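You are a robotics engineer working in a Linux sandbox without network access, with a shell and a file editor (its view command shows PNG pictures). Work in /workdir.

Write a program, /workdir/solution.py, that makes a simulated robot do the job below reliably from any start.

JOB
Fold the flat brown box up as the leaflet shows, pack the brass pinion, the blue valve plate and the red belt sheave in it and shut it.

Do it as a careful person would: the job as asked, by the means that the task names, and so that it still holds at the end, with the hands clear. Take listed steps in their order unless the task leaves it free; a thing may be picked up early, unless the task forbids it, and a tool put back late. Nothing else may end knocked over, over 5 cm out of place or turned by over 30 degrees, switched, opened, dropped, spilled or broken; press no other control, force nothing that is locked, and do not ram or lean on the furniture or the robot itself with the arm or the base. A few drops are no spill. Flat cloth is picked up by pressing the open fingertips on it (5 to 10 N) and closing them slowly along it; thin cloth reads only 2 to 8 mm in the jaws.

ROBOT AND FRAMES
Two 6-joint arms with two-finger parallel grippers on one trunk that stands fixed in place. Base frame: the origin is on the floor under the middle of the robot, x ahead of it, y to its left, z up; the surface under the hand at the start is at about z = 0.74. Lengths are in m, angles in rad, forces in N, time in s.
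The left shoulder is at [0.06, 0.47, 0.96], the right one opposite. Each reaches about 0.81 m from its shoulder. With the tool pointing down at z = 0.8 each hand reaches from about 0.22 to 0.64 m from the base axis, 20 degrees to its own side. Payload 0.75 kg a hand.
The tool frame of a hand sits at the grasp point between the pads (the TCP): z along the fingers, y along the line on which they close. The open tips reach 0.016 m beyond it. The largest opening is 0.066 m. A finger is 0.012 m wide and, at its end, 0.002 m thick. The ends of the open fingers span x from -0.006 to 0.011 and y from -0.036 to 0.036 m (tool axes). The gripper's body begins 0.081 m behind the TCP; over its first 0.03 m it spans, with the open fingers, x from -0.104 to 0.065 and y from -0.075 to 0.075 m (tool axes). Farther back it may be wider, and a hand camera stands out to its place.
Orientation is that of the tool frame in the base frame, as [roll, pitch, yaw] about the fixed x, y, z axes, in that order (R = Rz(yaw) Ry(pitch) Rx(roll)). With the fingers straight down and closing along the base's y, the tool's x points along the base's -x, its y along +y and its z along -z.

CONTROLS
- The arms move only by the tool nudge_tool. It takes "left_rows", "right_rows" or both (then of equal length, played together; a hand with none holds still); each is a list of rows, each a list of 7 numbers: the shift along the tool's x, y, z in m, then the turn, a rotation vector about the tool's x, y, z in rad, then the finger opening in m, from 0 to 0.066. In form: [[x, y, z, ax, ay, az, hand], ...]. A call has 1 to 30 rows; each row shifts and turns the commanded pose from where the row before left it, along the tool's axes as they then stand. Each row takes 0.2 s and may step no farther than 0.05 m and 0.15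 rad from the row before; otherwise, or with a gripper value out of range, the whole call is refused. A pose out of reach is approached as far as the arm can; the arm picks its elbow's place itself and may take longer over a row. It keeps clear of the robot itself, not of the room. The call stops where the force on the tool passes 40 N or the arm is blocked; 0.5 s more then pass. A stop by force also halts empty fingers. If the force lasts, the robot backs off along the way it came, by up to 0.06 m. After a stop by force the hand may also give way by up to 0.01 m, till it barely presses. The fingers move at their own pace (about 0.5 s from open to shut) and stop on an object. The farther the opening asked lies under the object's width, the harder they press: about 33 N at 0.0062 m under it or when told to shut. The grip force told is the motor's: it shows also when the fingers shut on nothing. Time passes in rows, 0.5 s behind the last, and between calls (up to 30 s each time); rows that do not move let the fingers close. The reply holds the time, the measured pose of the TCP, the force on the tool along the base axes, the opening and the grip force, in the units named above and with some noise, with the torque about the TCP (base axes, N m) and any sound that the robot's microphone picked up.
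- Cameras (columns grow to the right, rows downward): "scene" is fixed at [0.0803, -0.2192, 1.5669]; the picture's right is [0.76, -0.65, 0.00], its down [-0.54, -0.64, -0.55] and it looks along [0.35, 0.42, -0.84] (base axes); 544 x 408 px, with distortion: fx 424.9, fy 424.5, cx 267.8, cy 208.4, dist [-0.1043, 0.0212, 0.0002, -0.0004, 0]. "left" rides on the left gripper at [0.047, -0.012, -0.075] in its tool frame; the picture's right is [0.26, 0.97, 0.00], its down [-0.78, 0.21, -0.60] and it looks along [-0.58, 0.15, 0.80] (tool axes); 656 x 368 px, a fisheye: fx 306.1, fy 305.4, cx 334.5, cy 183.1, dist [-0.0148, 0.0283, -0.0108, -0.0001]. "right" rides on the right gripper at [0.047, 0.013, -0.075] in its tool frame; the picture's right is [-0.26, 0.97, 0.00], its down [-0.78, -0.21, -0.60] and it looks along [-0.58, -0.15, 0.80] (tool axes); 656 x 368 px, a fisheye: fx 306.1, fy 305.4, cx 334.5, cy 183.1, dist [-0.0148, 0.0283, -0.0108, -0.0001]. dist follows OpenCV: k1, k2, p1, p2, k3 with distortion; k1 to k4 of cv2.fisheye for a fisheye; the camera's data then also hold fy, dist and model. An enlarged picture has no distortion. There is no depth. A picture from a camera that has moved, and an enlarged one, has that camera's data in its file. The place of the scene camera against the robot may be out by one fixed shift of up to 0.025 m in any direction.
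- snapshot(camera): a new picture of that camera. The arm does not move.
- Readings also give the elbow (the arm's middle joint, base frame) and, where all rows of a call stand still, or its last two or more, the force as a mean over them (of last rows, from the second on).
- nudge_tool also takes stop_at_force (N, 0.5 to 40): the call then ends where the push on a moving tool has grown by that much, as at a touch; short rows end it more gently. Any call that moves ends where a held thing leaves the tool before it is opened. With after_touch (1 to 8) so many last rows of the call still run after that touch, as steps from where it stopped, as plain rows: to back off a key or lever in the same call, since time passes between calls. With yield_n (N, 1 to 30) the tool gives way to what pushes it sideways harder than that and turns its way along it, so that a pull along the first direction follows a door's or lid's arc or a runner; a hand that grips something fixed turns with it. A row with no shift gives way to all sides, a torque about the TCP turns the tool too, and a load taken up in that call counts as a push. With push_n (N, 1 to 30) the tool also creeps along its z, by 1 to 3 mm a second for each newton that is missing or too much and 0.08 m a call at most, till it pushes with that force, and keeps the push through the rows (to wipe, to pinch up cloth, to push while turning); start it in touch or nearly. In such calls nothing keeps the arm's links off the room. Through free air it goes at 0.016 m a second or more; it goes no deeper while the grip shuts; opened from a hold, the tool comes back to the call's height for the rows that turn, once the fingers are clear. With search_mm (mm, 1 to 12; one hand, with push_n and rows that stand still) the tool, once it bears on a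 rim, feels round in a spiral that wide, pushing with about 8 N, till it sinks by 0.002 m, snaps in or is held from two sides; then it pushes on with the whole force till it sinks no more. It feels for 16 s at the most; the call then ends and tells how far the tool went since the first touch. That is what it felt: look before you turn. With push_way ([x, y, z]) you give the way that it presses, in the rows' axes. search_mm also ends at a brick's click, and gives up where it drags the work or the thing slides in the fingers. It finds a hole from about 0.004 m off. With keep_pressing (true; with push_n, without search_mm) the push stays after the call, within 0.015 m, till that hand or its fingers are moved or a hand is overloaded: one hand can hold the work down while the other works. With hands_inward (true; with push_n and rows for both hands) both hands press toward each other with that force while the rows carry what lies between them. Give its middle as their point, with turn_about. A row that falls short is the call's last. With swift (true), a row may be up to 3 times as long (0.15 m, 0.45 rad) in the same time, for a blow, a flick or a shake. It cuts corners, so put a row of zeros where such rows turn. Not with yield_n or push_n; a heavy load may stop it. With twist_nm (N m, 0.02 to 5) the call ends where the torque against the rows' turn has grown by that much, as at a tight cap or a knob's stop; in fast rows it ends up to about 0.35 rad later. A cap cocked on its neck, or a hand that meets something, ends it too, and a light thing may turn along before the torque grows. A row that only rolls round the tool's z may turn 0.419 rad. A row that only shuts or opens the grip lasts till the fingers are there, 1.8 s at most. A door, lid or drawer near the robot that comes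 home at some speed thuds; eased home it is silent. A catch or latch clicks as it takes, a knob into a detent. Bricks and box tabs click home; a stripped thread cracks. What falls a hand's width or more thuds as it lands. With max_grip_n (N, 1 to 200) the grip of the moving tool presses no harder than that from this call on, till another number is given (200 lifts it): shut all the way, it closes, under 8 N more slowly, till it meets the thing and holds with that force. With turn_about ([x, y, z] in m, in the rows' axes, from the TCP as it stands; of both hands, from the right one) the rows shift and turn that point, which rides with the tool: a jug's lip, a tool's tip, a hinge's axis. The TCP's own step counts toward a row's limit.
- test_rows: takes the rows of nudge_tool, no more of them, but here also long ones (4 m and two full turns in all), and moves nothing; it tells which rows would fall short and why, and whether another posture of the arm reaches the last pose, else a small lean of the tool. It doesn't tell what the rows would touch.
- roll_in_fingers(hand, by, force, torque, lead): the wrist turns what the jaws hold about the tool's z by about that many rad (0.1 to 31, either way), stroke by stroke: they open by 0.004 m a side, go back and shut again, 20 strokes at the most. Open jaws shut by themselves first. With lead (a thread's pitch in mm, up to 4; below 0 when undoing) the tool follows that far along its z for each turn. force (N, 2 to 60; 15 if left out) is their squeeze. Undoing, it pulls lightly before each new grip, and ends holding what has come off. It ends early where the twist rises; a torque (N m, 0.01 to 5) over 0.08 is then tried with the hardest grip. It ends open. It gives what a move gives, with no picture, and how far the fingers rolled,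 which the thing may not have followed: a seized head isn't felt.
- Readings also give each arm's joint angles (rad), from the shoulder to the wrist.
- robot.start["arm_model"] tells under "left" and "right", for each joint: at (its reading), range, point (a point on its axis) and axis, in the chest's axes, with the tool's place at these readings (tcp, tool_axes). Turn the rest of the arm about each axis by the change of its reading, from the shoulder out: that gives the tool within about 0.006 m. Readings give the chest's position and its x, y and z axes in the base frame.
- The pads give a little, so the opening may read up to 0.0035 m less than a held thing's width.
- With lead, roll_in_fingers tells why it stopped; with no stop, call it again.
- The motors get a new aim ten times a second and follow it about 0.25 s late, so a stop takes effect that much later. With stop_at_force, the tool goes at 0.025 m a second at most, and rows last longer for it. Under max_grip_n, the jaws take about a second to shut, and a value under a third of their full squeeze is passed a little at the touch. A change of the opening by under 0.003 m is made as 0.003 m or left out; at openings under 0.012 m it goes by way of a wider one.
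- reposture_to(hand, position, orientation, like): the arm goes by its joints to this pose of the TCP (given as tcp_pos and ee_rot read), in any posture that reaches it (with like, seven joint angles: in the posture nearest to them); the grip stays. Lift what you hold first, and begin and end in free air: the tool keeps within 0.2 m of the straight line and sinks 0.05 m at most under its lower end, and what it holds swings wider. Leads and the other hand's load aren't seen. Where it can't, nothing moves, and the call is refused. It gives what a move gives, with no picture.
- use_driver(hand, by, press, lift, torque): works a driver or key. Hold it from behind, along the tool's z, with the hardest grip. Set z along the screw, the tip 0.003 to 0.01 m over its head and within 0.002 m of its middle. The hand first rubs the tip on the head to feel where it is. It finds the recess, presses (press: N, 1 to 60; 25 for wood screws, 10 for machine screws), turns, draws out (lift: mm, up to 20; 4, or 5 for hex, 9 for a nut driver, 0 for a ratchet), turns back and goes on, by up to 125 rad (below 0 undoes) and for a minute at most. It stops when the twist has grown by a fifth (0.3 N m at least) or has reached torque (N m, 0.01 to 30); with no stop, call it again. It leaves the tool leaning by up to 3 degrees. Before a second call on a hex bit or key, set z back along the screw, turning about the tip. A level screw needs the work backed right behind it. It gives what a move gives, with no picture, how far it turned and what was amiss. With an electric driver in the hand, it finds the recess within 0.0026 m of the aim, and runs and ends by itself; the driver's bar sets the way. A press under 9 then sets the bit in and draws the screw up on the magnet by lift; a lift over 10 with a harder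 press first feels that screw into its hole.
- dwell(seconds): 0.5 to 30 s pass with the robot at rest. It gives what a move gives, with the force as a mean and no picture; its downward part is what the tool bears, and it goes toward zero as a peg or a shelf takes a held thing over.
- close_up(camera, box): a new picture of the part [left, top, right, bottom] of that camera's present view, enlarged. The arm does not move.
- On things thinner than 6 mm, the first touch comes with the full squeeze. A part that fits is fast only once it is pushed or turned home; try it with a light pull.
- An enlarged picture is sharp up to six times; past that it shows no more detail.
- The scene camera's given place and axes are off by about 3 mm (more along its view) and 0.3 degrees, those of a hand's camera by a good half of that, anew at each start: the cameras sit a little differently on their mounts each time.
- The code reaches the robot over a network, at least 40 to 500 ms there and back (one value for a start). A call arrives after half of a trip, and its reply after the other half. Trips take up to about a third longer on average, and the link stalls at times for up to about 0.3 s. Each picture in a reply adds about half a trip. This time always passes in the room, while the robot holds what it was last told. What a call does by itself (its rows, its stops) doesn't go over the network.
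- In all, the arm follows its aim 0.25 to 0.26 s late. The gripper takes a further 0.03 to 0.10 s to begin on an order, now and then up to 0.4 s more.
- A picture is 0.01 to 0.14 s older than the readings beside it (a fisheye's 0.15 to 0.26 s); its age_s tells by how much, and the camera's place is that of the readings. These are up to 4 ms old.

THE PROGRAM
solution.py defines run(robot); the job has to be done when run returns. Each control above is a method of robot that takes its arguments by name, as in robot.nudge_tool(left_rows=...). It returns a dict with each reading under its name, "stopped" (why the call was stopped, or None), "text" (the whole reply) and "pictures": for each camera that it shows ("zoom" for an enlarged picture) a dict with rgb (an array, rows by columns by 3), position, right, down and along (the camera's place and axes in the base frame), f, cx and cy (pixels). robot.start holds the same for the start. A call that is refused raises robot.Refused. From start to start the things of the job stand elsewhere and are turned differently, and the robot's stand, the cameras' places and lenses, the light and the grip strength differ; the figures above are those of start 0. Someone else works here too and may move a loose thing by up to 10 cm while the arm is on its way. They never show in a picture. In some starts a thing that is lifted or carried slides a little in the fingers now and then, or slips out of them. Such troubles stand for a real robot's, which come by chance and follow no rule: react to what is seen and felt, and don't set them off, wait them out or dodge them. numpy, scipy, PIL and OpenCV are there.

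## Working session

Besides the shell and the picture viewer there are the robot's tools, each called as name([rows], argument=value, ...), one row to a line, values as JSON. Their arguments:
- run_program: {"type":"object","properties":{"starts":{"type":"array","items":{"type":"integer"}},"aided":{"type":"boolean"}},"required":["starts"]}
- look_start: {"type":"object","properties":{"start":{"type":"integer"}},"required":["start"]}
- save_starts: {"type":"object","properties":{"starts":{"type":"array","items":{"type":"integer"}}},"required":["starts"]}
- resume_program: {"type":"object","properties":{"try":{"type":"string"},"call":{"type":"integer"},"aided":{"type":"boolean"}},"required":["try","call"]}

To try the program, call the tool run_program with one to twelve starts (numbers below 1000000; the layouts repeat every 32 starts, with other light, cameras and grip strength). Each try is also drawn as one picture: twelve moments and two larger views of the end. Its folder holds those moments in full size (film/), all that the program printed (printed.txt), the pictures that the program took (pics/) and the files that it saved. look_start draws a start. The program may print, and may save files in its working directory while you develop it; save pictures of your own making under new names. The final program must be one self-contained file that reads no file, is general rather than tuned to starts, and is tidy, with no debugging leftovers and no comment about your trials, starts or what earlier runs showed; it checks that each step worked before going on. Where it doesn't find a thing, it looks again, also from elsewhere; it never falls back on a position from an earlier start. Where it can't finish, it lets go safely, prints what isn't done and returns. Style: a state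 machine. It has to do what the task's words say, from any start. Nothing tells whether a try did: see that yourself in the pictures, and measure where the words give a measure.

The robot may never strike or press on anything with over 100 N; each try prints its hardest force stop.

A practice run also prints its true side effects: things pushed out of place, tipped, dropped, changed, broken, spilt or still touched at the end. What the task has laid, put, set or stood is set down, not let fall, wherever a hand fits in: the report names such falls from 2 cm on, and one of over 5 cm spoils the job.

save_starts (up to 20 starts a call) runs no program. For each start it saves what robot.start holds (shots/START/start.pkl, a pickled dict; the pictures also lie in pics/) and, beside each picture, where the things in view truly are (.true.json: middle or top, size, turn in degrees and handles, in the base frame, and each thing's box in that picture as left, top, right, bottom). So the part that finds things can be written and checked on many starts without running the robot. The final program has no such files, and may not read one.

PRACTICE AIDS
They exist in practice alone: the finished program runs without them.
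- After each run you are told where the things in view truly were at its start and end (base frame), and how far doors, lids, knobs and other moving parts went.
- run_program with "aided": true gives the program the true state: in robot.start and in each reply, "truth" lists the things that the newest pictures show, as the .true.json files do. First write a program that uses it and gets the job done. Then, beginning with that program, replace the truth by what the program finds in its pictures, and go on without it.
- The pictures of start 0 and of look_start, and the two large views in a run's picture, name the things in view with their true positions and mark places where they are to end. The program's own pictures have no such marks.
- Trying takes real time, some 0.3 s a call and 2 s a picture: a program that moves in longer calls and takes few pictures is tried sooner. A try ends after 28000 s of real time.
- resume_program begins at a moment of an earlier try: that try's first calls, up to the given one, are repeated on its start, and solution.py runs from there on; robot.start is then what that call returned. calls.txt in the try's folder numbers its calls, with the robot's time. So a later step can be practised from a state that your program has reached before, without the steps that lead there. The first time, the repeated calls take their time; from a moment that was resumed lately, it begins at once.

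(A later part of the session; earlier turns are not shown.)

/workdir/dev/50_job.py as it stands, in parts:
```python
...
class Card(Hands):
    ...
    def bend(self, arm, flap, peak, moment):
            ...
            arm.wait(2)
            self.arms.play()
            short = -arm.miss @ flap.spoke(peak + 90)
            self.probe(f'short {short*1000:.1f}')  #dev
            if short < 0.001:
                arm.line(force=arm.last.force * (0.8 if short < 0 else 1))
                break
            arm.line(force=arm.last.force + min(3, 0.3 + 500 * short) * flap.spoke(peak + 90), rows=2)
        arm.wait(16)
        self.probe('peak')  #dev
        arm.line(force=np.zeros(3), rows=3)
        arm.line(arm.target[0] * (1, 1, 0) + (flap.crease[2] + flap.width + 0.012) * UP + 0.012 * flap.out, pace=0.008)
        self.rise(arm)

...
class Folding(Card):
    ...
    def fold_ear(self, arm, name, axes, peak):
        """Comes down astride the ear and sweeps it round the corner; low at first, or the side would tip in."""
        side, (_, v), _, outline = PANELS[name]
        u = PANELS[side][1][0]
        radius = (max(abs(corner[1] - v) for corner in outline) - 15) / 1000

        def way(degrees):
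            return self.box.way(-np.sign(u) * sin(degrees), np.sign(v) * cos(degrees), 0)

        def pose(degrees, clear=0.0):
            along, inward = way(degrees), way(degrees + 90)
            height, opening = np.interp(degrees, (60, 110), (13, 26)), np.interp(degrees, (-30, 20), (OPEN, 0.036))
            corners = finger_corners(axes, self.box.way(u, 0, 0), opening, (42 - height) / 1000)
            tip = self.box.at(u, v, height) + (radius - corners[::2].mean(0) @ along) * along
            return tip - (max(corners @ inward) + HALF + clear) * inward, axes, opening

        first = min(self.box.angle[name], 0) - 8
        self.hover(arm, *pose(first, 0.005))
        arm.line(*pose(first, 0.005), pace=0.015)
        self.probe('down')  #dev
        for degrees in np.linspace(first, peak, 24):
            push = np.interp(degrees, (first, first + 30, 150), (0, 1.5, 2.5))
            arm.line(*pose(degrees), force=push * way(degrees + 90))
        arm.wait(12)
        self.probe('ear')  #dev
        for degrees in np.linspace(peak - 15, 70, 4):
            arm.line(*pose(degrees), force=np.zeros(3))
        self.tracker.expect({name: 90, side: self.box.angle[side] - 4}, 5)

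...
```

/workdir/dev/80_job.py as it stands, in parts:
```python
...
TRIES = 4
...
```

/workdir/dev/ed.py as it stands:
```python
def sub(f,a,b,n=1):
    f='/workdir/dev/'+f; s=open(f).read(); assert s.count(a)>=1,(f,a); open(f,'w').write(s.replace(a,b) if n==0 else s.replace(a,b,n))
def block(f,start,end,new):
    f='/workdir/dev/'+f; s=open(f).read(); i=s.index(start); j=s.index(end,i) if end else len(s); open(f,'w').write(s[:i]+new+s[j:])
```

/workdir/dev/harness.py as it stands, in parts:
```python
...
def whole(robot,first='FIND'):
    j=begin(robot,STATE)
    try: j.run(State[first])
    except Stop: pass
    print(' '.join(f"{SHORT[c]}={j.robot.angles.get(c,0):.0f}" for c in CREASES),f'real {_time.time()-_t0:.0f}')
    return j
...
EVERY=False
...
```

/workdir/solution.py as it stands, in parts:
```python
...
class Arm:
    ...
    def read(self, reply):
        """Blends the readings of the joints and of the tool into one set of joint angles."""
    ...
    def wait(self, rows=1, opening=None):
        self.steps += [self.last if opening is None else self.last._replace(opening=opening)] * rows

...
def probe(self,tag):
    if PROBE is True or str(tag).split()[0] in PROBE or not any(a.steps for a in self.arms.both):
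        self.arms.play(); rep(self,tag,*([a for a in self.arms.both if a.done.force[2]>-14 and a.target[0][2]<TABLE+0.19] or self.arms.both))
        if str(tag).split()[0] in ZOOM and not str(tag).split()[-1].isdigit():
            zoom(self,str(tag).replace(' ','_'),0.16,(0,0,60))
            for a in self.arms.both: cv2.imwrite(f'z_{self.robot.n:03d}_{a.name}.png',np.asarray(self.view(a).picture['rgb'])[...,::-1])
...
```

run_program(starts=[35,38,39,41,42,44,45,64,75,79], aided=true)

```text
start 35: the program ran to its end; ended at 719 s after 305 calls; force stops 0; side effects: none; picture: runs/102_start35/film.png
truly, at the start (base frame, m): flat brown box middle [0.469, 0.159, 0.741], turned 10.0 degrees; brass pinion middle [0.262, -0.136, 0.749], turned -81.0 degrees; flat brown box inside top [0.469, 0.161, 0.743], turned 10.0 degrees; blue valve plate middle [0.344, -0.115, 0.749], turned -79.0 degrees; red belt sheave middle [0.568, -0.132, 0.749], turned -56.0 degrees; flat brown box left side middle [0.357, 0.138, 0.741], turned to 0.0 degrees (shut 90.0, open 0.0); flat brown box left back ear middle [0.339, 0.235, 0.741], turned to 0.0 degrees (shut 90.0, open 0.0); flat brown box left front ear middle [0.375, 0.038, 0.741], turned to -0.0 degrees (shut 90.0, open 0.0); flat brown box inner wall middle [0.496, 0.011, 0.741], turned to 0.0 degrees (shut 90.0, open 0.0); flat brown box wall top middle [0.492, 0.036, 0.741], turned to -0.0 degrees (shut 90.0, open 0.0); flat brown box back wall middle [0.451, 0.257, 0.741], turned to -0.0 degrees (shut 90.0, open 0.0); flat brown box front wall middle [0.487, 0.061, 0.741], turned to -0.0 degrees (shut 90.0, open 0.0); flat brown box left lid wing middle [0.331, 0.333, 0.741], turned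 to 0.0 degrees (shut 90.0, open 0.0); flat brown box lid middle [0.434, 0.349, 0.741], turned to 0.0 degrees (shut 90.0, open 0.0); flat brown box right side middle [0.581, 0.18, 0.741], turned to 0.0 degrees (shut 90.0, open 0.0); flat brown box right back ear middle [0.563, 0.277, 0.741], turned to 0.0 degrees (shut 90.0, open 0.0)
truly, at the end (base frame, m): flat brown box wall top middle [0.4, -0.09, 0.787], turned to 88.3 degrees (shut 90.0, open 0.0); flat brown box front wall middle [0.4, -0.093, 0.764], turned to 89.3 degrees (shut 90.0, open 0.0); flat brown box inner wall middle [0.4, -0.086, 0.765], turned to 90.8 degrees (shut 90.0, open 0.0); flat brown box lid flap middle [0.401, -0.081, 0.767], turned to 86.4 degrees (shut 90.0, open 0.0); flat brown box lid middle [0.401, -0.009, 0.786], turned to 93.1 degrees (shut 90.0, open 0.0); flat brown box left lid wing middle [0.315, -0.011, 0.769], turned to 93.4 degrees (shut 90.0, open 0.0); flat brown box left side middle [0.309, -0.015, 0.764], turned to 89.5 degrees (shut 90.0, open 0.0); flat brown box right side middle [0.493, -0.017, 0.764], turned to 89.4 degrees (shut 90.0, open 0.0); flat brown box back wall middle [0.402, 0.062, 0.764], turned to 87.2 degrees (shut 90.0, open 0.0); flat brown box left back ear middle [0.336, 0.058, 0.764], turned to 89.3 degrees (shut 90.0, open 0.0)
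truly, parts that move: flat brown box left side turns from 90 (shut) to 0 (open) degrees: 0 at the start, 0 to 146.9 on the way, 89.5 at the end; flat brown box left back ear turns from 90 (shut) to 0 (open) degrees: 0 at the start, -29.2 to 141.8 on the way, 89.3 at the end; flat brown box left front ear turns from 90 (shut) to 0 (open) degrees: -0 at the start, -29.3 to 133.4 on the way, 89.6 at the end; flat brown box inner wall turns from 90 (shut) to 0 (open) degrees: 0 at the start, 0 to 110.1 on the way, 90.8 at the end; flat brown box wall top turns from 90 (shut) to 0 (open) degrees: -0 at the start, -0.1 to 88.3 on the way, 88.3 at the end; flat brown box back wall turns from 90 (shut) to 0 (open) degrees: -0 at the start, -0 to 90.5 on the way, 87.2 at the end; flat brown box front wall turns from 90 (shut) to 0 (open) degrees: -0 at the start, -0 to 89.9 on the way, 89.3 at the end; flat brown box left lid wing turns from 90 (shut) to 0 (open) degrees: 0 at the start, 0 to 162.2 on the way, 93.4 at the end
The box is folded, packed and shut.
fS=89 nS=90 fFE=90 nFE=90 fBE=90 nBE=89 FW=89 WT=88 IW=91 BW=87 L=93 fW=91 nW=93 FL=86 real 873

start 38: the program ran to its end; ended at 639 s after 316 calls; force stops 0; side effects: none; picture: runs/102_start38/film.png
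truly, at the start (base frame, m): flat brown box middle [0.382, 0.317, 0.741], turned 2.0 degrees; brass pinion middle [0.418, 0.002, 0.749], turned 59.0 degrees; flat brown box inside top [0.382, 0.319, 0.743], turned 2.0 degrees; blue valve plate middle [0.515, 0.026, 0.749], turned 59.0 degrees; red belt sheave middle [0.465, -0.183, 0.749], turned -172.0 degrees; flat brown box back wall middle [0.379, 0.417, 0.741], turned to -0.0 degrees (shut 90.0, open 0.0); flat brown box right side middle [0.497, 0.321, 0.741], turned to 0.0 degrees (shut 90.0, open 0.0); flat brown box left side middle [0.268, 0.313, 0.741], turned to 0.0 degrees (shut 90.0, open 0.0); flat brown box front wall middle [0.386, 0.218, 0.741], turned to -0.0 degrees (shut 90.0, open 0.0); flat brown box right back ear middle [0.493, 0.42, 0.741], turned to 0.0 degrees (shut 90.0, open 0.0); flat brown box left back ear middle [0.265, 0.412, 0.741], turned to 0.0 degrees (shut 90.0, open 0.0); flat brown box wall top middle [0.387, 0.192, 0.741], turned to -0.0 degrees (shut 90.0, open 0.0); flat brown box right front ear middle [0.5, 0.22, 0.741], turned to -0.0 degrees (shut 90.0, open 0.0); flat brown box lid middle [0.376, 0.511, 0.741], turned to 0.0 degrees (shut 90.0, open 0.0); flat brown box left front ear middle [0.272, 0.212, 0.741], turned to -0.0 degrees (shut 90.0, open 0.0); flat brown box inner wall middle [0.388, 0.167, 0.741], turned to 0.0 degrees (shut 90.0, open 0.0)
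truly, at the end (base frame, m): flat brown box middle [0.394, -0.013, 0.741], turned -1.0 degrees; flat brown box wall top middle [0.393, -0.087, 0.787], turned to 86.7 degrees (shut 90.0, open 0.0); flat brown box front wall middle [0.393, -0.09, 0.764], turned to 89.3 degrees (shut 90.0, open 0.0); flat brown box inner wall middle [0.393, -0.083, 0.765], turned to 92.4 degrees (shut 90.0, open 0.0); flat brown box lid flap middle [0.393, -0.078, 0.767], turned to 86.3 degrees (shut 90.0, open 0.0); flat brown box lid middle [0.394, -0.006, 0.786], turned to 93.2 degrees (shut 90.0, open 0.0); flat brown box left lid wing middle [0.308, -0.008, 0.769], turned to 95.1 degrees (shut 90.0, open 0.0); flat brown box left side middle [0.302, -0.012, 0.764], turned to 89.2 degrees (shut 90.0, open 0.0); flat brown box right side middle [0.486, -0.014, 0.764], turned to 89.6 degrees (shut 90.0, open 0.0); flat brown box back wall middle [0.395, 0.064, 0.764], turned to 87.3 degrees (shut 90.0, open 0.0); flat brown box left back ear middle [0.328, 0.061, 0.764], turned to 89.4 degrees (shut 90.0, open 0.0); leaflet middle [0.757, 0.265, 0.873], turned -78.0 degrees
truly, parts that move: flat brown box back wall turns from 90 (shut) to 0 (open) degrees: -0 at the start, -0.1 to 90.6 on the way, 87.3 at the end; flat brown box right side turns from 90 (shut) to 0 (open) degrees: 0 at the start, 0 to 155.7 on the way, 89.6 at the end; flat brown box left side turns from 90 (shut) to 0 (open) degrees: 0 at the start, 0 to 150.6 on the way, 89.2 at the end; flat brown box front wall turns from 90 (shut) to 0 (open) degrees: -0 at the start, -0 to 89.7 on the way, 89.3 at the end; flat brown box right back ear turns from 90 (shut) to 0 (open) degrees: 0 at the start, -58.9 to 128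 on the way, 89.4 at the end; flat brown box left back ear turns from 90 (shut) to 0 (open) degrees: 0 at the start, -43.1 to 139.9 on the way, 89.4 at the end; flat brown box wall top turns from 90 (shut) to 0 (open) degrees: -0 at the start, -0.1 to 97.5 on the way, 86.7 at the end; flat brown box right front ear turns from 90 (shut) to 0 (open) degrees: -0 at the start, -59 to 134.3 on the way, 89.6 at the end
The box is folded, packed and shut.
fS=90 nS=89 fFE=90 nFE=90 fBE=89 nBE=89 FW=89 WT=87 IW=92 BW=87 L=93 fW=97 nW=95 FL=86 real 811

start 39: the program ran to its end; ended at 603 s after 300 calls; force stops 0; side effects: none; picture: runs/102_start39/film.png
truly, at the start (base frame, m): flat brown box middle [0.348, 0.102, 0.741], turned 3.0 degrees; brass pinion middle [0.541, -0.043, 0.749], turned 1.0 degrees; flat brown box inside top [0.348, 0.104, 0.743], turned 3.0 degrees; blue valve plate middle [0.525, -0.208, 0.749], turned -43.0 degrees; red belt sheave middle [0.427, -0.156, 0.749], turned -140.0 degrees; flat brown box inner wall middle [0.357, -0.048, 0.741], turned to 0.0 degrees (shut 90.0, open 0.0); flat brown box wall top middle [0.355, -0.023, 0.741], turned to -0.0 degrees (shut 90.0, open 0.0); flat brown box front wall middle [0.354, 0.003, 0.741], turned to -0.0 degrees (shut 90.0, open 0.0); flat brown box left front ear middle [0.24, -0.006, 0.741], turned to -0.0 degrees (shut 90.0, open 0.0); flat brown box left side middle [0.234, 0.096, 0.741], turned to 0.0 degrees (shut 90.0, open 0.0); flat brown box left back ear middle [0.229, 0.194, 0.741], turned to 0.0 degrees (shut 90.0, open 0.0); flat brown box back wall middle [0.342, 0.201, 0.741], turned to -0.0 degrees (shut 90.0, open 0.0); flat brown box right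 front ear middle [0.468, 0.007, 0.741], turned to -0.0 degrees (shut 90.0, open 0.0); flat brown box right side middle [0.462, 0.109, 0.741], turned to 0.0 degrees (shut 90.0, open 0.0); flat brown box left lid wing middle [0.233, 0.292, 0.741], turned to 0.0 degrees (shut 90.0, open 0.0); flat brown box lid middle [0.337, 0.295, 0.741], turned to 0.0 degrees (shut 90.0, open 0.0)
truly, at the end (base frame, m): flat brown box middle [0.396, -0.019, 0.741], turned -2.0 degrees; flat brown box wall top middle [0.394, -0.092, 0.787], turned to 88.0 degrees (shut 90.0, open 0.0); flat brown box front wall middle [0.394, -0.096, 0.764], turned to 89.3 degrees (shut 90.0, open 0.0); flat brown box lid flap middle [0.394, -0.084, 0.769], turned to 87.6 degrees (shut 90.0, open 0.0); flat brown box inner wall middle [0.394, -0.088, 0.765], turned to 91.1 degrees (shut 90.0, open 0.0); flat brown box lid middle [0.396, -0.012, 0.787], turned to 92.0 degrees (shut 90.0, open 0.0); flat brown box left lid wing middle [0.311, -0.013, 0.77], turned to 95.6 degrees (shut 90.0, open 0.0); flat brown box left side middle [0.304, -0.016, 0.764], turned to 89.1 degrees (shut 90.0, open 0.0); flat brown box right side middle [0.487, -0.021, 0.764], turned to 90.0 degrees (shut 90.0, open 0.0); flat brown box back wall middle [0.398, 0.059, 0.764], turned to 87.8 degrees (shut 90.0, open 0.0); flat brown box left back ear middle [0.332, 0.056, 0.764], turned to 89.4 degrees (shut 90.0, open 0.0); leaflet middle [0.758, 0.151, 0.873], turned -85.0 degrees
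truly, parts that move: flat brown box inner wall turns from 90 (shut) to 0 (open) degrees: 0 at the start, 0 to 110.6 on the way, 91.1 at the end; flat brown box wall top turns from 90 (shut) to 0 (open) degrees: -0 at the start, -0.1 to 88 on the way, 88 at the end; flat brown box front wall turns from 90 (shut) to 0 (open) degrees: -0 at the start, -0 to 90 on the way, 89.3 at the end; flat brown box left front ear turns from 90 (shut) to 0 (open) degrees: -0 at the start, -37.3 to 132 on the way, 89.6 at the end; flat brown box left side turns from 90 (shut) to 0 (open) degrees: 0 at the start, 0 to 149 on the way, 89.1 at the end; flat brown box left back ear turns from 90 (shut) to 0 (open) degrees: 0 at the start, -37.3 to 139 on the way, 89.4 at the end; flat brown box back wall turns from 90 (shut) to 0 (open) degrees: -0 at the start, -0.2 to 90.6 on the way, 87.8 at the end; flat brown box right front ear turns from 90 (shut) to 0 (open) degrees: -0 at the start, -31.4 to 126.2 on the way, 89.6 at the end
The box is folded, packed and shut.
fS=90 nS=89 fFE=90 nFE=90 fBE=90 nBE=89 FW=89 WT=88 IW=91 BW=88 L=92 fW=92 nW=96 FL=88 real 779

start 41: the program ran to its end; ended at 722 s after 312 calls; force stops 0; side effects: none; picture: runs/102_start41/film.png
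truly, at the start (base frame, m): flat brown box middle [0.439, 0.175, 0.741], turned -11.0 degrees; brass pinion middle [0.44, -0.144, 0.749], turned -84.0 degrees; flat brown box inside top [0.439, 0.176, 0.743], turned -11.0 degrees; blue valve plate middle [0.35, -0.117, 0.749], turned 0.0 degrees; red belt sheave middle [0.468, -0.302, 0.749], turned 81.0 degrees; flat brown box left side middle [0.327, 0.196, 0.741], turned to 0.0 degrees (shut 90.0, open 0.0); flat brown box left front ear middle [0.308, 0.096, 0.741], turned to -0.0 degrees (shut 90.0, open 0.0); flat brown box left back ear middle [0.346, 0.293, 0.741], turned to 0.0 degrees (shut 90.0, open 0.0); flat brown box front wall middle [0.42, 0.077, 0.741], turned to -0.0 degrees (shut 90.0, open 0.0); flat brown box wall top middle [0.415, 0.052, 0.741], turned to -0.0 degrees (shut 90.0, open 0.0); flat brown box inner wall middle [0.41, 0.027, 0.741], turned to 0.0 degrees (shut 90.0, open 0.0); flat brown box back wall middle [0.458, 0.272, 0.741], turned to -0.0 degrees (shut 90.0, open 0.0); flat brown box left lid wing middle [0.374, 0.387, 0.741], turned to 0.0 degrees (shut 90.0, open 0.0); flat brown box right side middle [0.551, 0.153, 0.741], turned to 0.0 degrees (shut 90.0, open 0.0); flat brown box right front ear middle [0.532, 0.053, 0.741], turned to -0.0 degrees (shut 90.0, open 0.0); flat brown box lid middle [0.475, 0.364, 0.741], turned to 0.0 degrees (shut 90.0, open 0.0)
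truly, at the end (base frame, m): flat brown box wall top middle [0.397, -0.087, 0.787], turned to 86.5 degrees (shut 90.0, open 0.0); flat brown box front wall middle [0.397, -0.091, 0.764], turned to 89.3 degrees (shut 90.0, open 0.0); flat brown box lid flap middle [0.398, -0.08, 0.769], turned to 88.0 degrees (shut 90.0, open 0.0); flat brown box inner wall middle [0.397, -0.084, 0.765], turned to 92.6 degrees (shut 90.0, open 0.0); flat brown box lid middle [0.398, -0.008, 0.787], turned to 91.7 degrees (shut 90.0, open 0.0); flat brown box left lid wing middle [0.312, -0.009, 0.77], turned to 92.8 degrees (shut 90.0, open 0.0); flat brown box left side middle [0.306, -0.013, 0.764], turned to 89.1 degrees (shut 90.0, open 0.0); flat brown box right side middle [0.49, -0.015, 0.764], turned to 89.9 degrees (shut 90.0, open 0.0); flat brown box back wall middle [0.399, 0.063, 0.764], turned to 88.2 degrees (shut 90.0, open 0.0); flat brown box left back ear middle [0.333, 0.06, 0.764], turned to 89.4 degrees (shut 90.0, open 0.0); leaflet middle [0.723, 0.22, 0.873], turned -90.0 degrees
truly, parts that move: flat brown box left side turns from 90 (shut) to 0 (open) degrees: 0 at the start, 0 to 148.6 on the way, 89.1 at the end; flat brown box left front ear turns from 90 (shut) to 0 (open) degrees: -0 at the start, -36.4 to 140.8 on the way, 89.6 at the end; flat brown box left back ear turns from 90 (shut) to 0 (open) degrees: 0 at the start, -36.3 to 131.7 on the way, 89.4 at the end; flat brown box front wall turns from 90 (shut) to 0 (open) degrees: -0 at the start, -0 to 89.8 on the way, 89.3 at the end; flat brown box wall top turns from 90 (shut) to 0 (open) degrees: -0 at the start, -0.1 to 86.5 on the way, 86.5 at the end; flat brown box inner wall turns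 from 90 (shut) to 0 (open) degrees: 0 at the start, -0.2 to 109.6 on the way, 92.6 at the end; flat brown box back wall turns from 90 (shut) to 0 (open) degrees: -0 at the start, -0.1 to 90.5 on the way, 88.2 at the end; flat brown box left lid wing turns from 90 (shut) to 0 (open) degrees: 0 at the start, 0 to 161.4 on the way, 92.8 at the end
The box is folded, packed and shut.
fS=90 nS=89 fFE=90 nFE=90 fBE=90 nBE=89 FW=89 WT=86 IW=93 BW=88 L=92 fW=94 nW=93 FL=88 real 871

start 42: the program ran to its end; ended at 619 s after 303 calls; force stops 0; side effects: none; picture: runs/102_start42/film.png
truly, at the start (base frame, m): flat brown box middle [0.387, 0.083, 0.741], turned -37.0 degrees; brass pinion middle [0.284, -0.095, 0.749], turned 175.0 degrees; flat brown box inside top [0.388, 0.085, 0.743], turned -37.0 degrees; blue valve plate middle [0.391, -0.317, 0.749], turned -6.0 degrees; red belt sheave middle [0.551, -0.123, 0.749], turned -70.0 degrees; flat brown box right front ear middle [0.417, -0.066, 0.741], turned to -0.0 degrees (shut 90.0, open 0.0); flat brown box inner wall middle [0.297, -0.037, 0.741], turned to 0.0 degrees (shut 90.0, open 0.0); flat brown box front wall middle [0.327, 0.004, 0.741], turned to -0.0 degrees (shut 90.0, open 0.0); flat brown box left side middle [0.295, 0.152, 0.741], turned to 0.0 degrees (shut 90.0, open 0.0); flat brown box wall top middle [0.312, -0.017, 0.741], turned to -0.0 degrees (shut 90.0, open 0.0); flat brown box left front ear middle [0.235, 0.07, 0.741], turned to -0.0 degrees (shut 90.0, open 0.0); flat brown box back wall middle [0.446, 0.163, 0.741], turned to -0.0 degrees (shut 90.0, open 0.0); flat brown box left back ear middle [0.355, 0.231, 0.741], turned to 0.0 degrees (shut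 90.0, open 0.0); flat brown box right side middle [0.478, 0.015, 0.741], turned to 0.0 degrees (shut 90.0, open 0.0); flat brown box right back ear middle [0.537, 0.094, 0.741], turned to 0.0 degrees (shut 90.0, open 0.0); flat brown box lid middle [0.503, 0.238, 0.741], turned to 0.0 degrees (shut 90.0, open 0.0)
truly, at the end (base frame, m): flat brown box wall top middle [0.394, -0.083, 0.787], turned to 84.9 degrees (shut 90.0, open 0.0); flat brown box front wall middle [0.394, -0.086, 0.764], turned to 89.4 degrees (shut 90.0, open 0.0); flat brown box lid flap middle [0.394, -0.074, 0.769], turned to 87.1 degrees (shut 90.0, open 0.0); flat brown box inner wall middle [0.394, -0.079, 0.765], turned to 94.2 degrees (shut 90.0, open 0.0); flat brown box lid middle [0.393, -0.002, 0.787], turned to 92.4 degrees (shut 90.0, open 0.0); flat brown box left lid wing middle [0.307, -0.006, 0.77], turned to 94.3 degrees (shut 90.0, open 0.0); flat brown box left side middle [0.301, -0.01, 0.764], turned to 89.1 degrees (shut 90.0, open 0.0); flat brown box right side middle [0.485, -0.008, 0.764], turned to 89.1 degrees (shut 90.0, open 0.0); flat brown box back wall middle [0.392, 0.068, 0.764], turned to 87.4 degrees (shut 90.0, open 0.0); flat brown box left back ear middle [0.326, 0.064, 0.764], turned to 89.3 degrees (shut 90.0, open 0.0); leaflet middle [0.747, 0.219, 0.873], turned -74.0 degrees
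truly, parts that move: flat brown box right front ear turns from 90 (shut) to 0 (open) degrees: -0 at the start, -34.8 to 141.9 on the way, 89.6 at the end; flat brown box inner wall turns from 90 (shut) to 0 (open) degrees: 0 at the start, 0 to 108.4 on the way, 94.2 at the end; flat brown box front wall turns from 90 (shut) to 0 (open) degrees: -0 at the start, -0 to 90 on the way, 89.4 at the end; flat brown box left side turns from 90 (shut) to 0 (open) degrees: 0 at the start, 0 to 149.3 on the way, 89.1 at the end; flat brown box wall top turns from 90 (shut) to 0 (open) degrees: -0 at the start, -0.1 to 96.8 on the way, 84.9 at the end; flat brown box left front ear turns from 90 (shut) to 0 (open) degrees: -0 at the start, -39.1 to 132.6 on the way, 89.6 at the end; flat brown box back wall turns from 90 (shut) to 0 (open) degrees: -0 at the start, -0.3 to 90.5 on the way, 87.4 at the end; flat brown box left back ear turns from 90 (shut) to 0 (open) degrees: 0 at the start, -39 to 129.1 on the way, 89.3 at the end
The box is folded, packed and shut.
fS=89 nS=89 fFE=90 nFE=90 fBE=89 nBE=89 FW=89 WT=85 IW=94 BW=87 L=92 fW=94 nW=94 FL=87 real 809

start 44: the program ran to its end; ended at 639 s after 295 calls; force stops 0; side effects: none; picture: runs/102_start44/film.png
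truly, at the start (base frame, m): flat brown box middle [0.333, 0.156, 0.741], turned 19.0 degrees; brass pinion middle [0.524, -0.181, 0.749], turned 52.0 degrees; flat brown box inside top [0.333, 0.158, 0.743], turned 19.0 degrees; blue valve plate middle [0.301, -0.077, 0.749], turned -106.0 degrees; red belt sheave middle [0.434, -0.18, 0.749], turned 169.0 degrees; flat brown box inner wall middle [0.383, 0.014, 0.741], turned to 0.0 degrees (shut 90.0, open 0.0); flat brown box front wall middle [0.366, 0.063, 0.741], turned to -0.0 degrees (shut 90.0, open 0.0); flat brown box wall top middle [0.375, 0.038, 0.741], turned to -0.0 degrees (shut 90.0, open 0.0); flat brown box left side middle [0.226, 0.119, 0.741], turned to 0.0 degrees (shut 90.0, open 0.0); flat brown box left front ear middle [0.259, 0.023, 0.741], turned to -0.0 degrees (shut 90.0, open 0.0); flat brown box right side middle [0.441, 0.194, 0.741], turned to 0.0 degrees (shut 90.0, open 0.0); flat brown box right front ear middle [0.475, 0.098, 0.741], turned to -0.0 degrees (shut 90.0, open 0.0); flat brown box back wall middle [0.3, 0.25, 0.741], turned to -0.0 degrees (shut 90.0, open 0.0); flat brown box left back ear middle [0.193, 0.212, 0.741], turned to 0.0 degrees (shut 90.0, open 0.0); flat brown box right back ear middle [0.408, 0.287, 0.741], turned to 0.0 degrees (shut 90.0, open 0.0); flat brown box lid middle [0.269, 0.339, 0.741], turned to -0.0 degrees (shut 90.0, open 0.0)
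truly, at the end (base frame, m): flat brown box middle [0.391, -0.013, 0.741], turned 0.0 degrees; flat brown box wall top middle [0.39, -0.086, 0.787], turned to 85.7 degrees (shut 90.0, open 0.0); flat brown box front wall middle [0.39, -0.09, 0.764], turned to 89.4 degrees (shut 90.0, open 0.0); flat brown box lid flap middle [0.39, -0.078, 0.768], turned to 86.8 degrees (shut 90.0, open 0.0); flat brown box inner wall middle [0.39, -0.082, 0.765], turned to 93.4 degrees (shut 90.0, open 0.0); flat brown box lid middle [0.391, -0.006, 0.786], turned to 92.8 degrees (shut 90.0, open 0.0); flat brown box left lid wing middle [0.305, -0.008, 0.769], turned to 95.6 degrees (shut 90.0, open 0.0); flat brown box left side middle [0.3, -0.012, 0.764], turned to 91.5 degrees (shut 90.0, open 0.0); flat brown box right side middle [0.482, -0.014, 0.764], turned to 91.6 degrees (shut 90.0, open 0.0); flat brown box back wall middle [0.391, 0.065, 0.764], turned to 87.3 degrees (shut 90.0, open 0.0); leaflet middle [0.709, 0.272, 0.873], turned -86.0 degrees
truly, parts that move: flat brown box inner wall turns from 90 (shut) to 0 (open) degrees: 0 at the start, 0 to 108.1 on the way, 93.4 at the end; flat brown box front wall turns from 90 (shut) to 0 (open) degrees: -0 at the start, -0 to 89.8 on the way, 89.4 at the end; flat brown box wall top turns from 90 (shut) to 0 (open) degrees: -0 at the start, -0.1 to 97.6 on the way, 85.7 at the end; flat brown box left side turns from 90 (shut) to 0 (open) degrees: 0 at the start, 0 to 152.5 on the way, 91.5 at the end; flat brown box left front ear turns from 90 (shut) to 0 (open) degrees: -0 at the start, -50.2 to 132.7 on the way, 89.6 at the end; flat brown box right side turns from 90 (shut) to 0 (open) degrees: 0 at the start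, 0 to 151.8 on the way, 91.6 at the end; flat brown box right front ear turns from 90 (shut) to 0 (open) degrees: -0 at the start, -46.1 to 132.6 on the way, 89.6 at the end; flat brown box back wall turns from 90 (shut) to 0 (open) degrees: -0 at the start, -0.3 to 90.6 on the way, 87.3 at the end
The box is folded, packed and shut.
fS=92 nS=92 fFE=90 nFE=90 fBE=94 nBE=90 FW=89 WT=86 IW=93 BW=87 L=93 fW=95 nW=96 FL=87 real 804

start 45: the program ran to its end; ended at 667 s after 296 calls; force stops 0; side effects: none; picture: runs/102_start45/film.png
truly, at the start (base frame, m): flat brown box middle [0.353, 0.12, 0.741], turned 12.0 degrees; brass pinion middle [0.529, -0.104, 0.749], turned 52.0 degrees; flat brown box inside top [0.352, 0.122, 0.743], turned 12.0 degrees; blue valve plate middle [0.278, -0.16, 0.749], turned 146.0 degrees; red belt sheave middle [0.378, -0.175, 0.749], turned 25.0 degrees; flat brown box left side middle [0.241, 0.096, 0.741], turned to 0.0 degrees (shut 90.0, open 0.0); flat brown box left front ear middle [0.262, -0.003, 0.741], turned to -0.0 degrees (shut 90.0, open 0.0); flat brown box front wall middle [0.373, 0.023, 0.741], turned to -0.0 degrees (shut 90.0, open 0.0); flat brown box left back ear middle [0.221, 0.193, 0.741], turned to 0.0 degrees (shut 90.0, open 0.0); flat brown box wall top middle [0.379, -0.002, 0.741], turned to -0.0 degrees (shut 90.0, open 0.0); flat brown box back wall middle [0.332, 0.217, 0.741], turned to -0.0 degrees (shut 90.0, open 0.0); flat brown box inner wall middle [0.384, -0.027, 0.741], turned to 0.0 degrees (shut 90.0, open 0.0); flat brown box right side middle [0.464, 0.144, 0.741], turned to 0.0 degrees (shut 90.0, open 0.0); flat brown box right front ear middle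 [0.485, 0.044, 0.741], turned to -0.0 degrees (shut 90.0, open 0.0); flat brown box left lid wing middle [0.21, 0.29, 0.741], turned to 0.0 degrees (shut 90.0, open 0.0); flat brown box right back ear middle [0.443, 0.24, 0.741], turned to 0.0 degrees (shut 90.0, open 0.0)
truly, at the end (base frame, m): flat brown box middle [0.395, -0.016, 0.741], turned 0.0 degrees; flat brown box wall top middle [0.394, -0.089, 0.787], turned to 88.3 degrees (shut 90.0, open 0.0); flat brown box front wall middle [0.394, -0.093, 0.764], turned to 89.3 degrees (shut 90.0, open 0.0); flat brown box inner wall middle [0.394, -0.086, 0.765], turned to 90.8 degrees (shut 90.0, open 0.0); flat brown box lid flap middle [0.394, -0.081, 0.767], turned to 86.2 degrees (shut 90.0, open 0.0); flat brown box lid middle [0.395, -0.009, 0.786], turned to 93.4 degrees (shut 90.0, open 0.0); flat brown box left lid wing middle [0.309, -0.011, 0.769], turned to 95.2 degrees (shut 90.0, open 0.0); flat brown box left side middle [0.304, -0.015, 0.764], turned to 90.3 degrees (shut 90.0, open 0.0); flat brown box right side middle [0.486, -0.017, 0.764], turned to 90.0 degrees (shut 90.0, open 0.0); flat brown box back wall middle [0.396, 0.062, 0.764], turned to 87.3 degrees (shut 90.0, open 0.0); leaflet middle [0.768, 0.217, 0.873], turned -82.0 degrees
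truly, parts that move: flat brown box left side turns from 90 (shut) to 0 (open) degrees: 0 at the start, 0 to 151 on the way, 90.3 at the end; flat brown box left front ear turns from 90 (shut) to 0 (open) degrees: -0 at the start, -45.3 to 133.1 on the way, 89.6 at the end; flat brown box front wall turns from 90 (shut) to 0 (open) degrees: -0 at the start, -0 to 89.8 on the way, 89.3 at the end; flat brown box left back ear turns from 90 (shut) to 0 (open) degrees: 0 at the start, -45.3 to 141.9 on the way, 89.4 at the end; flat brown box wall top turns from 90 (shut) to 0 (open) degrees: -0 at the start, -0.1 to 88.3 on the way, 88.3 at the end; flat brown box back wall turns from 90 (shut) to 0 (open) degrees: -0 at the start, -0.1 to 90.5 on the way, 87.3 at the end; flat brown box inner wall turns from 90 (shut) to 0 (open) degrees: 0 at the start, 0 to 108.3 on the way, 90.8 at the end; flat brown box right side turns from 90 (shut) to 0 (open) degrees: 0 at the start, 0 to 150.8 on the way, 90 at the end
The box is folded, packed and shut.
fS=90 nS=90 fFE=90 nFE=90 fBE=90 nBE=89 FW=89 WT=88 IW=91 BW=87 L=93 fW=96 nW=95 FL=86 real 819

start 64: the program ran to its end; ended at 727 s after 300 calls; force stops 0; side effects: none; picture: runs/102_start64/film.png
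truly, at the start (base frame, m): flat brown box middle [0.436, 0.18, 0.741], turned 21.0 degrees; brass pinion middle [0.35, -0.042, 0.749], turned -85.0 degrees; flat brown box inside top [0.436, 0.181, 0.743], turned 21.0 degrees; blue valve plate middle [0.382, -0.143, 0.749], turned -67.0 degrees; red belt sheave middle [0.464, -0.098, 0.749], turned -1.0 degrees; flat brown box left side middle [0.33, 0.139, 0.741], turned to 0.0 degrees (shut 90.0, open 0.0); flat brown box left back ear middle [0.295, 0.231, 0.741], turned to 0.0 degrees (shut 90.0, open 0.0); flat brown box back wall middle [0.401, 0.273, 0.741], turned to -0.0 degrees (shut 90.0, open 0.0); flat brown box left front ear middle [0.366, 0.044, 0.741], turned to -0.0 degrees (shut 90.0, open 0.0); flat brown box front wall middle [0.472, 0.087, 0.741], turned to -0.0 degrees (shut 90.0, open 0.0); flat brown box left lid wing middle [0.269, 0.326, 0.741], turned to 0.0 degrees (shut 90.0, open 0.0); flat brown box wall top middle [0.481, 0.063, 0.741], turned to -0.0 degrees (shut 90.0, open 0.0); flat brown box lid middle [0.367, 0.36, 0.741], turned to 0.0 degrees (shut 90.0, open 0.0); flat brown box right side middle [0.543, 0.221, 0.741], turned to 0.0 degrees (shut 90.0, open 0.0); flat brown box right back ear middle [0.507, 0.313, 0.741], turned to 0.0 degrees (shut 90.0, open 0.0); flat brown box inner wall middle [0.49, 0.039, 0.741], turned to 0.0 degrees (shut 90.0, open 0.0)
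truly, at the end (base frame, m): flat brown box wall top middle [0.39, -0.084, 0.786], turned to 92.3 degrees (shut 90.0, open 0.0); flat brown box front wall middle [0.39, -0.088, 0.764], turned to 89.4 degrees (shut 90.0, open 0.0); flat brown box lid flap middle [0.39, -0.076, 0.769], turned to 86.8 degrees (shut 90.0, open 0.0); flat brown box inner wall middle [0.39, -0.081, 0.764], turned to 86.8 degrees (shut 90.0, open 0.0); flat brown box lid middle [0.39, -0.004, 0.787], turned to 92.7 degrees (shut 90.0, open 0.0); flat brown box left lid wing middle [0.304, -0.006, 0.77], turned to 93.4 degrees (shut 90.0, open 0.0); flat brown box left side middle [0.298, -0.011, 0.764], turned to 89.9 degrees (shut 90.0, open 0.0); flat brown box right side middle [0.481, -0.011, 0.764], turned to 90.7 degrees (shut 90.0, open 0.0); flat brown box back wall middle [0.39, 0.067, 0.764], turned to 87.2 degrees (shut 90.0, open 0.0); leaflet middle [0.734, 0.229, 0.873], turned -85.0 degrees
truly, parts that move: flat brown box left side turns from 90 (shut) to 0 (open) degrees: 0 at the start, 0 to 149.2 on the way, 89.9 at the end; flat brown box left back ear turns from 90 (shut) to 0 (open) degrees: 0 at the start, -38.3 to 128.7 on the way, 89.4 at the end; flat brown box back wall turns from 90 (shut) to 0 (open) degrees: -0 at the start, -0.3 to 90.6 on the way, 87.2 at the end; flat brown box left front ear turns from 90 (shut) to 0 (open) degrees: -0 at the start, -38.3 to 141.5 on the way, 89.6 at the end; flat brown box front wall turns from 90 (shut) to 0 (open) degrees: -0 at the start, -0 to 89.6 on the way, 89.4 at the end; flat brown box left lid wing turns from 90 (shut) to 0 (open) degrees: 0 at the start, 0 to 162.2 on the way, 93.4 at the end; flat brown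 box wall top turns from 90 (shut) to 0 (open) degrees: -0 at the start, -0.1 to 95.7 on the way, 92.3 at the end; flat brown box lid turns from 90 (shut) to 0 (open) degrees: 0 at the start, -0.1 to 92.7 on the way, 92.7 at the end
The box is folded, packed and shut.
fS=91 nS=90 fFE=90 nFE=90 fBE=89 nBE=89 FW=89 WT=92 IW=87 BW=87 L=93 fW=95 nW=93 FL=87 real 872

start 75: the program ran to its end; ended at 706 s after 312 calls; force stops 0; side effects: none; picture: runs/102_start75/film.png
truly, at the start (base frame, m): flat brown box middle [0.371, 0.237, 0.741], turned -39.0 degrees; brass pinion middle [0.511, -0.174, 0.749], turned 161.0 degrees; flat brown box inside top [0.372, 0.239, 0.743], turned -39.0 degrees; blue valve plate middle [0.48, -0.252, 0.749], turned -8.0 degrees; red belt sheave middle [0.47, -0.067, 0.749], turned -22.0 degrees; flat brown box front wall middle [0.308, 0.161, 0.741], turned to -0.0 degrees (shut 90.0, open 0.0); flat brown box wall top middle [0.291, 0.141, 0.741], turned to -0.0 degrees (shut 90.0, open 0.0); flat brown box inner wall middle [0.275, 0.121, 0.741], turned to 0.0 degrees (shut 90.0, open 0.0); flat brown box right front ear middle [0.394, 0.086, 0.741], turned to -0.0 degrees (shut 90.0, open 0.0); flat brown box right side middle [0.459, 0.165, 0.741], turned to 0.0 degrees (shut 90.0, open 0.0); flat brown box left front ear middle [0.218, 0.231, 0.741], turned to -0.0 degrees (shut 90.0, open 0.0); flat brown box left side middle [0.282, 0.31, 0.741], turned to 0.0 degrees (shut 90.0, open 0.0); flat brown box back wall middle [0.434, 0.314, 0.741], turned to -0.0 degrees (shut 90.0, open 0.0); flat brown box right back ear middle [0.521, 0.241, 0.741], turned to 0.0 degrees (shut 90.0, open 0.0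); flat brown box left back ear middle [0.345, 0.386, 0.741], turned to 0.0 degrees (shut 90.0, open 0.0); flat brown box lid middle [0.493, 0.387, 0.741], turned to 0.0 degrees (shut 90.0, open 0.0)
truly, at the end (base frame, m): flat brown box middle [0.399, -0.015, 0.741], turned 0.0 degrees; flat brown box wall top middle [0.398, -0.088, 0.787], turned to 82.8 degrees (shut 90.0, open 0.0); flat brown box front wall middle [0.398, -0.092, 0.764], turned to 89.4 degrees (shut 90.0, open 0.0); flat brown box lid flap middle [0.398, -0.08, 0.769], turned to 86.9 degrees (shut 90.0, open 0.0); flat brown box inner wall middle [0.398, -0.085, 0.765], turned to 96.3 degrees (shut 90.0, open 0.0); flat brown box lid middle [0.399, -0.008, 0.787], turned to 92.6 degrees (shut 90.0, open 0.0); flat brown box left lid wing middle [0.314, -0.01, 0.77], turned to 96.8 degrees (shut 90.0, open 0.0); flat brown box left side middle [0.307, -0.014, 0.764], turned to 90.7 degrees (shut 90.0, open 0.0); flat brown box right side middle [0.489, -0.015, 0.764], turned to 91.6 degrees (shut 90.0, open 0.0); flat brown box back wall middle [0.399, 0.063, 0.764], turned to 87.2 degrees (shut 90.0, open 0.0); leaflet middle [0.75, 0.194, 0.873], turned -86.0 degrees
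truly, parts that move: flat brown box front wall turns from 90 (shut) to 0 (open) degrees: -0 at the start, -0 to 89.7 on the way, 89.4 at the end; flat brown box wall top turns from 90 (shut) to 0 (open) degrees: -0 at the start, -0.5 to 83.7 on the way, 82.8 at the end; flat brown box inner wall turns from 90 (shut) to 0 (open) degrees: 0 at the start, -0.4 to 109.2 on the way, 96.3 at the end; flat brown box right front ear turns from 90 (shut) to 0 (open) degrees: -0 at the start, -40.6 to 125.2 on the way, 89.6 at the end; flat brown box right side turns from 90 (shut) to 0 (open) degrees: 0 at the start, 0 to 150.3 on the way, 91.6 at the end; flat brown box left front ear turns from 90 (shut) to 0 (open) degrees: -0 at the start, -48.8 to 132.1 on the way, 89.6 at the end; flat brown box left side turns from 90 (shut) to 0 (open) degrees: 0 at the start, 0 to 152 on the way, 90.7 at the end; flat brown box back wall turns from 90 (shut) to 0 (open) degrees: -0 at the start, -0 to 90.6 on the way, 87.2 at the end
The box is folded, packed and shut.
fS=92 nS=91 fFE=90 nFE=90 fBE=92 nBE=89 FW=89 WT=83 IW=96 BW=87 L=93 fW=96 nW=97 FL=87 real 887

start 79: the program ran to its end; ended at 657 s after 311 calls; force stops 0; side effects: none; picture: runs/102_start79/film.png
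truly, at the start (base frame, m): flat brown box middle [0.432, 0.074, 0.741], turned -27.0 degrees; brass pinion middle [0.322, -0.188, 0.749], turned -113.0 degrees; flat brown box inside top [0.433, 0.076, 0.743], turned -27.0 degrees; blue valve plate middle [0.275, -0.271, 0.749], turned -174.0 degrees; red belt sheave middle [0.425, -0.275, 0.749], turned 143.0 degrees; flat brown box inner wall middle [0.363, -0.059, 0.741], turned to 0.0 degrees (shut 90.0, open 0.0); flat brown box wall top middle [0.374, -0.037, 0.741], turned to -0.0 degrees (shut 90.0, open 0.0); flat brown box left front ear middle [0.284, 0.037, 0.741], turned to -0.0 degrees (shut 90.0, open 0.0); flat brown box right front ear middle [0.486, -0.069, 0.741], turned to -0.0 degrees (shut 90.0, open 0.0); flat brown box left side middle [0.331, 0.127, 0.741], turned to 0.0 degrees (shut 90.0, open 0.0); flat brown box front wall middle [0.386, -0.014, 0.741], turned to -0.0 degrees (shut 90.0, open 0.0); flat brown box left back ear middle [0.377, 0.214, 0.741], turned to 0.0 degrees (shut 90.0, open 0.0); flat brown box back wall middle [0.478, 0.162, 0.741], turned to -0.0 degrees (shut 90.0, open 0.0); flat brown box right side middle [0.533, 0.022, 0.741], turned to 0.0 degrees (shut 90.0, open 0.0); flat brown box left lid wing middle [0.43, 0.296, 0.741], turned to 0.0 degrees (shut 90.0, open 0.0); flat brown box right back ear middle [0.579, 0.109, 0.741], turned to 0.0 degrees (shut 90.0, open 0.0)
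truly, at the end (base frame, m): flat brown box wall top middle [0.397, -0.089, 0.787], turned to 87.7 degrees (shut 90.0, open 0.0); flat brown box front wall middle [0.397, -0.092, 0.764], turned to 89.3 degrees (shut 90.0, open 0.0); flat brown box inner wall middle [0.397, -0.085, 0.765], turned to 91.4 degrees (shut 90.0, open 0.0); flat brown box lid flap middle [0.397, -0.08, 0.768], turned to 86.5 degrees (shut 90.0, open 0.0); flat brown box lid middle [0.398, -0.008, 0.786], turned to 93.0 degrees (shut 90.0, open 0.0); flat brown box left lid wing middle [0.312, -0.01, 0.769], turned to 94.1 degrees (shut 90.0, open 0.0); flat brown box left side middle [0.307, -0.014, 0.764], turned to 90.3 degrees (shut 90.0, open 0.0); flat brown box right side middle [0.489, -0.016, 0.764], turned to 91.3 degrees (shut 90.0, open 0.0); flat brown box back wall middle [0.399, 0.062, 0.764], turned to 87.2 degrees (shut 90.0, open 0.0)
truly, parts that move: flat brown box inner wall turns from 90 (shut) to 0 (open) degrees: 0 at the start, 0 to 102.4 on the way, 91.4 at the end; flat brown box wall top turns from 90 (shut) to 0 (open) degrees: -0 at the start, -0.1 to 97.3 on the way, 87.7 at the end; flat brown box left front ear turns from 90 (shut) to 0 (open) degrees: -0 at the start, -40.9 to 131.9 on the way, 89.6 at the end; flat brown box right front ear turns from 90 (shut) to 0 (open) degrees: -0 at the start, -39.9 to 133.9 on the way, 89.6 at the end; flat brown box left side turns from 90 (shut) to 0 (open) degrees: 0 at the start, 0 to 149.9 on the way, 90.3 at the end; flat brown box front wall turns from 90 (shut) to 0 (open) degrees: -0 at the start, -0 to 90.5 on the way, 89.3 at the end; flat brown box left back ear turns from 90 (shut) to 0 (open) degrees: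 0 at the start, -40.8 to 132.3 on the way, 88.4 at the end; flat brown box back wall turns from 90 (shut) to 0 (open) degrees: -0 at the start, -0.2 to 90.6 on the way, 87.2 at the end
The box is folded, packed and shut.
fS=91 nS=90 fFE=90 nFE=90 fBE=92 nBE=88 FW=89 WT=88 IW=91 BW=87 L=93 fW=97 nW=94 FL=86 real 828
```

```bash
cd /workdir; for r in runs/102_start{35,44}; do echo $r; grep "BACK_EARS" -A16 $r/log.txt | awk '/FRONT_WALL/{exit} 1' | grep -v drag | sed 's/look.*@/   @/' | cut -c1-170; done; ls runs/102_start44/*EARS*; grep -c HALT runs/102_*/log.txt | tr '\n' ' '; dev/mk runs/102_start44/state_*_FRONT_EARS.pkl <<'E'
PROBE=['down','ear']; TRIES=1; STOP='FRONT_WALL'; EVERY=True
def run(robot): whole(robot,'FRONT_EARS')
E
```

```text
runs/102_start35
## call 102 BACK_EARS real 220
   @[0.407, 0.078]1
   @[0.407, 0.078]1 nS=79/79 nBE=89/88(6)
   @[0.407, 0.078]1 fS=76/75 fBE=87/89(6)
## call 118 FRONT_EARS real 267
   @[0.391, 0.02]1
   @[0.391, 0.02]1 nFE=89/91(6)
   @[0.391, 0.02]1 fS=73/74 fFE=89/88
runs/102_start44
## call 89 BACK_EARS real 184
   @[0.398, 0.081]4
   @[0.398, 0.081]4 nS=80/80 nBE=89/90(6)
   @[0.398, 0.081]4 fS=82/83 fBE=94/90(6)
## call 105 FRONT_EARS real 230
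   @[0.389, 0.024]4 fBE=94/93
   @[0.389, 0.024]4 nS=80/72 nFE=91/91(6)
   @[0.389, 0.024]4 fS=77/77 fFE=89/90(6)
runs/102_start44/state_105_FRONT_EARS.pkl
runs/102_start44/state_89_BACK_EARS.pkl
runs/102_start35/log.txt:0 runs/102_start38/log.txt:1 runs/102_start39/log.txt:0 runs/102_start41/log.txt:0 runs/102_start42/log.txt:1 runs/102_start44/log.txt:1 runs/102_start45/log.txt:0 runs/102_start64/log.txt:0 runs/102_start75/log.txt:0 runs/102_start79/log.txt:1 
```

```bash
cd /workdir; python3 - <<'E'
exec(open('dev/ed.py').read())
sub('50_job.py',"""        arm.wait(12)
        self.probe('ear')""","""        arm.wait(16)
        self.probe('ear')""")
E
mkdir -p dev/old/c12 && cp dev/[1-8]*.py dev/old/c12/; dev/final; grep -n "probe\|#dev\|truth\|open(\|pickle\|self.note\|self.found\|entered\|halted" solution.py; awk 'length>122' solution.py | wc -l
```

```text
1773 solution.py
python3.13: No module named pyflakes
311:        probes = [self.chain(first.q + (q - first.q) * share) for share in np.linspace(0, 1, 9)]
313:                               for a, b in zip(probes, probes[1:])))
3
```

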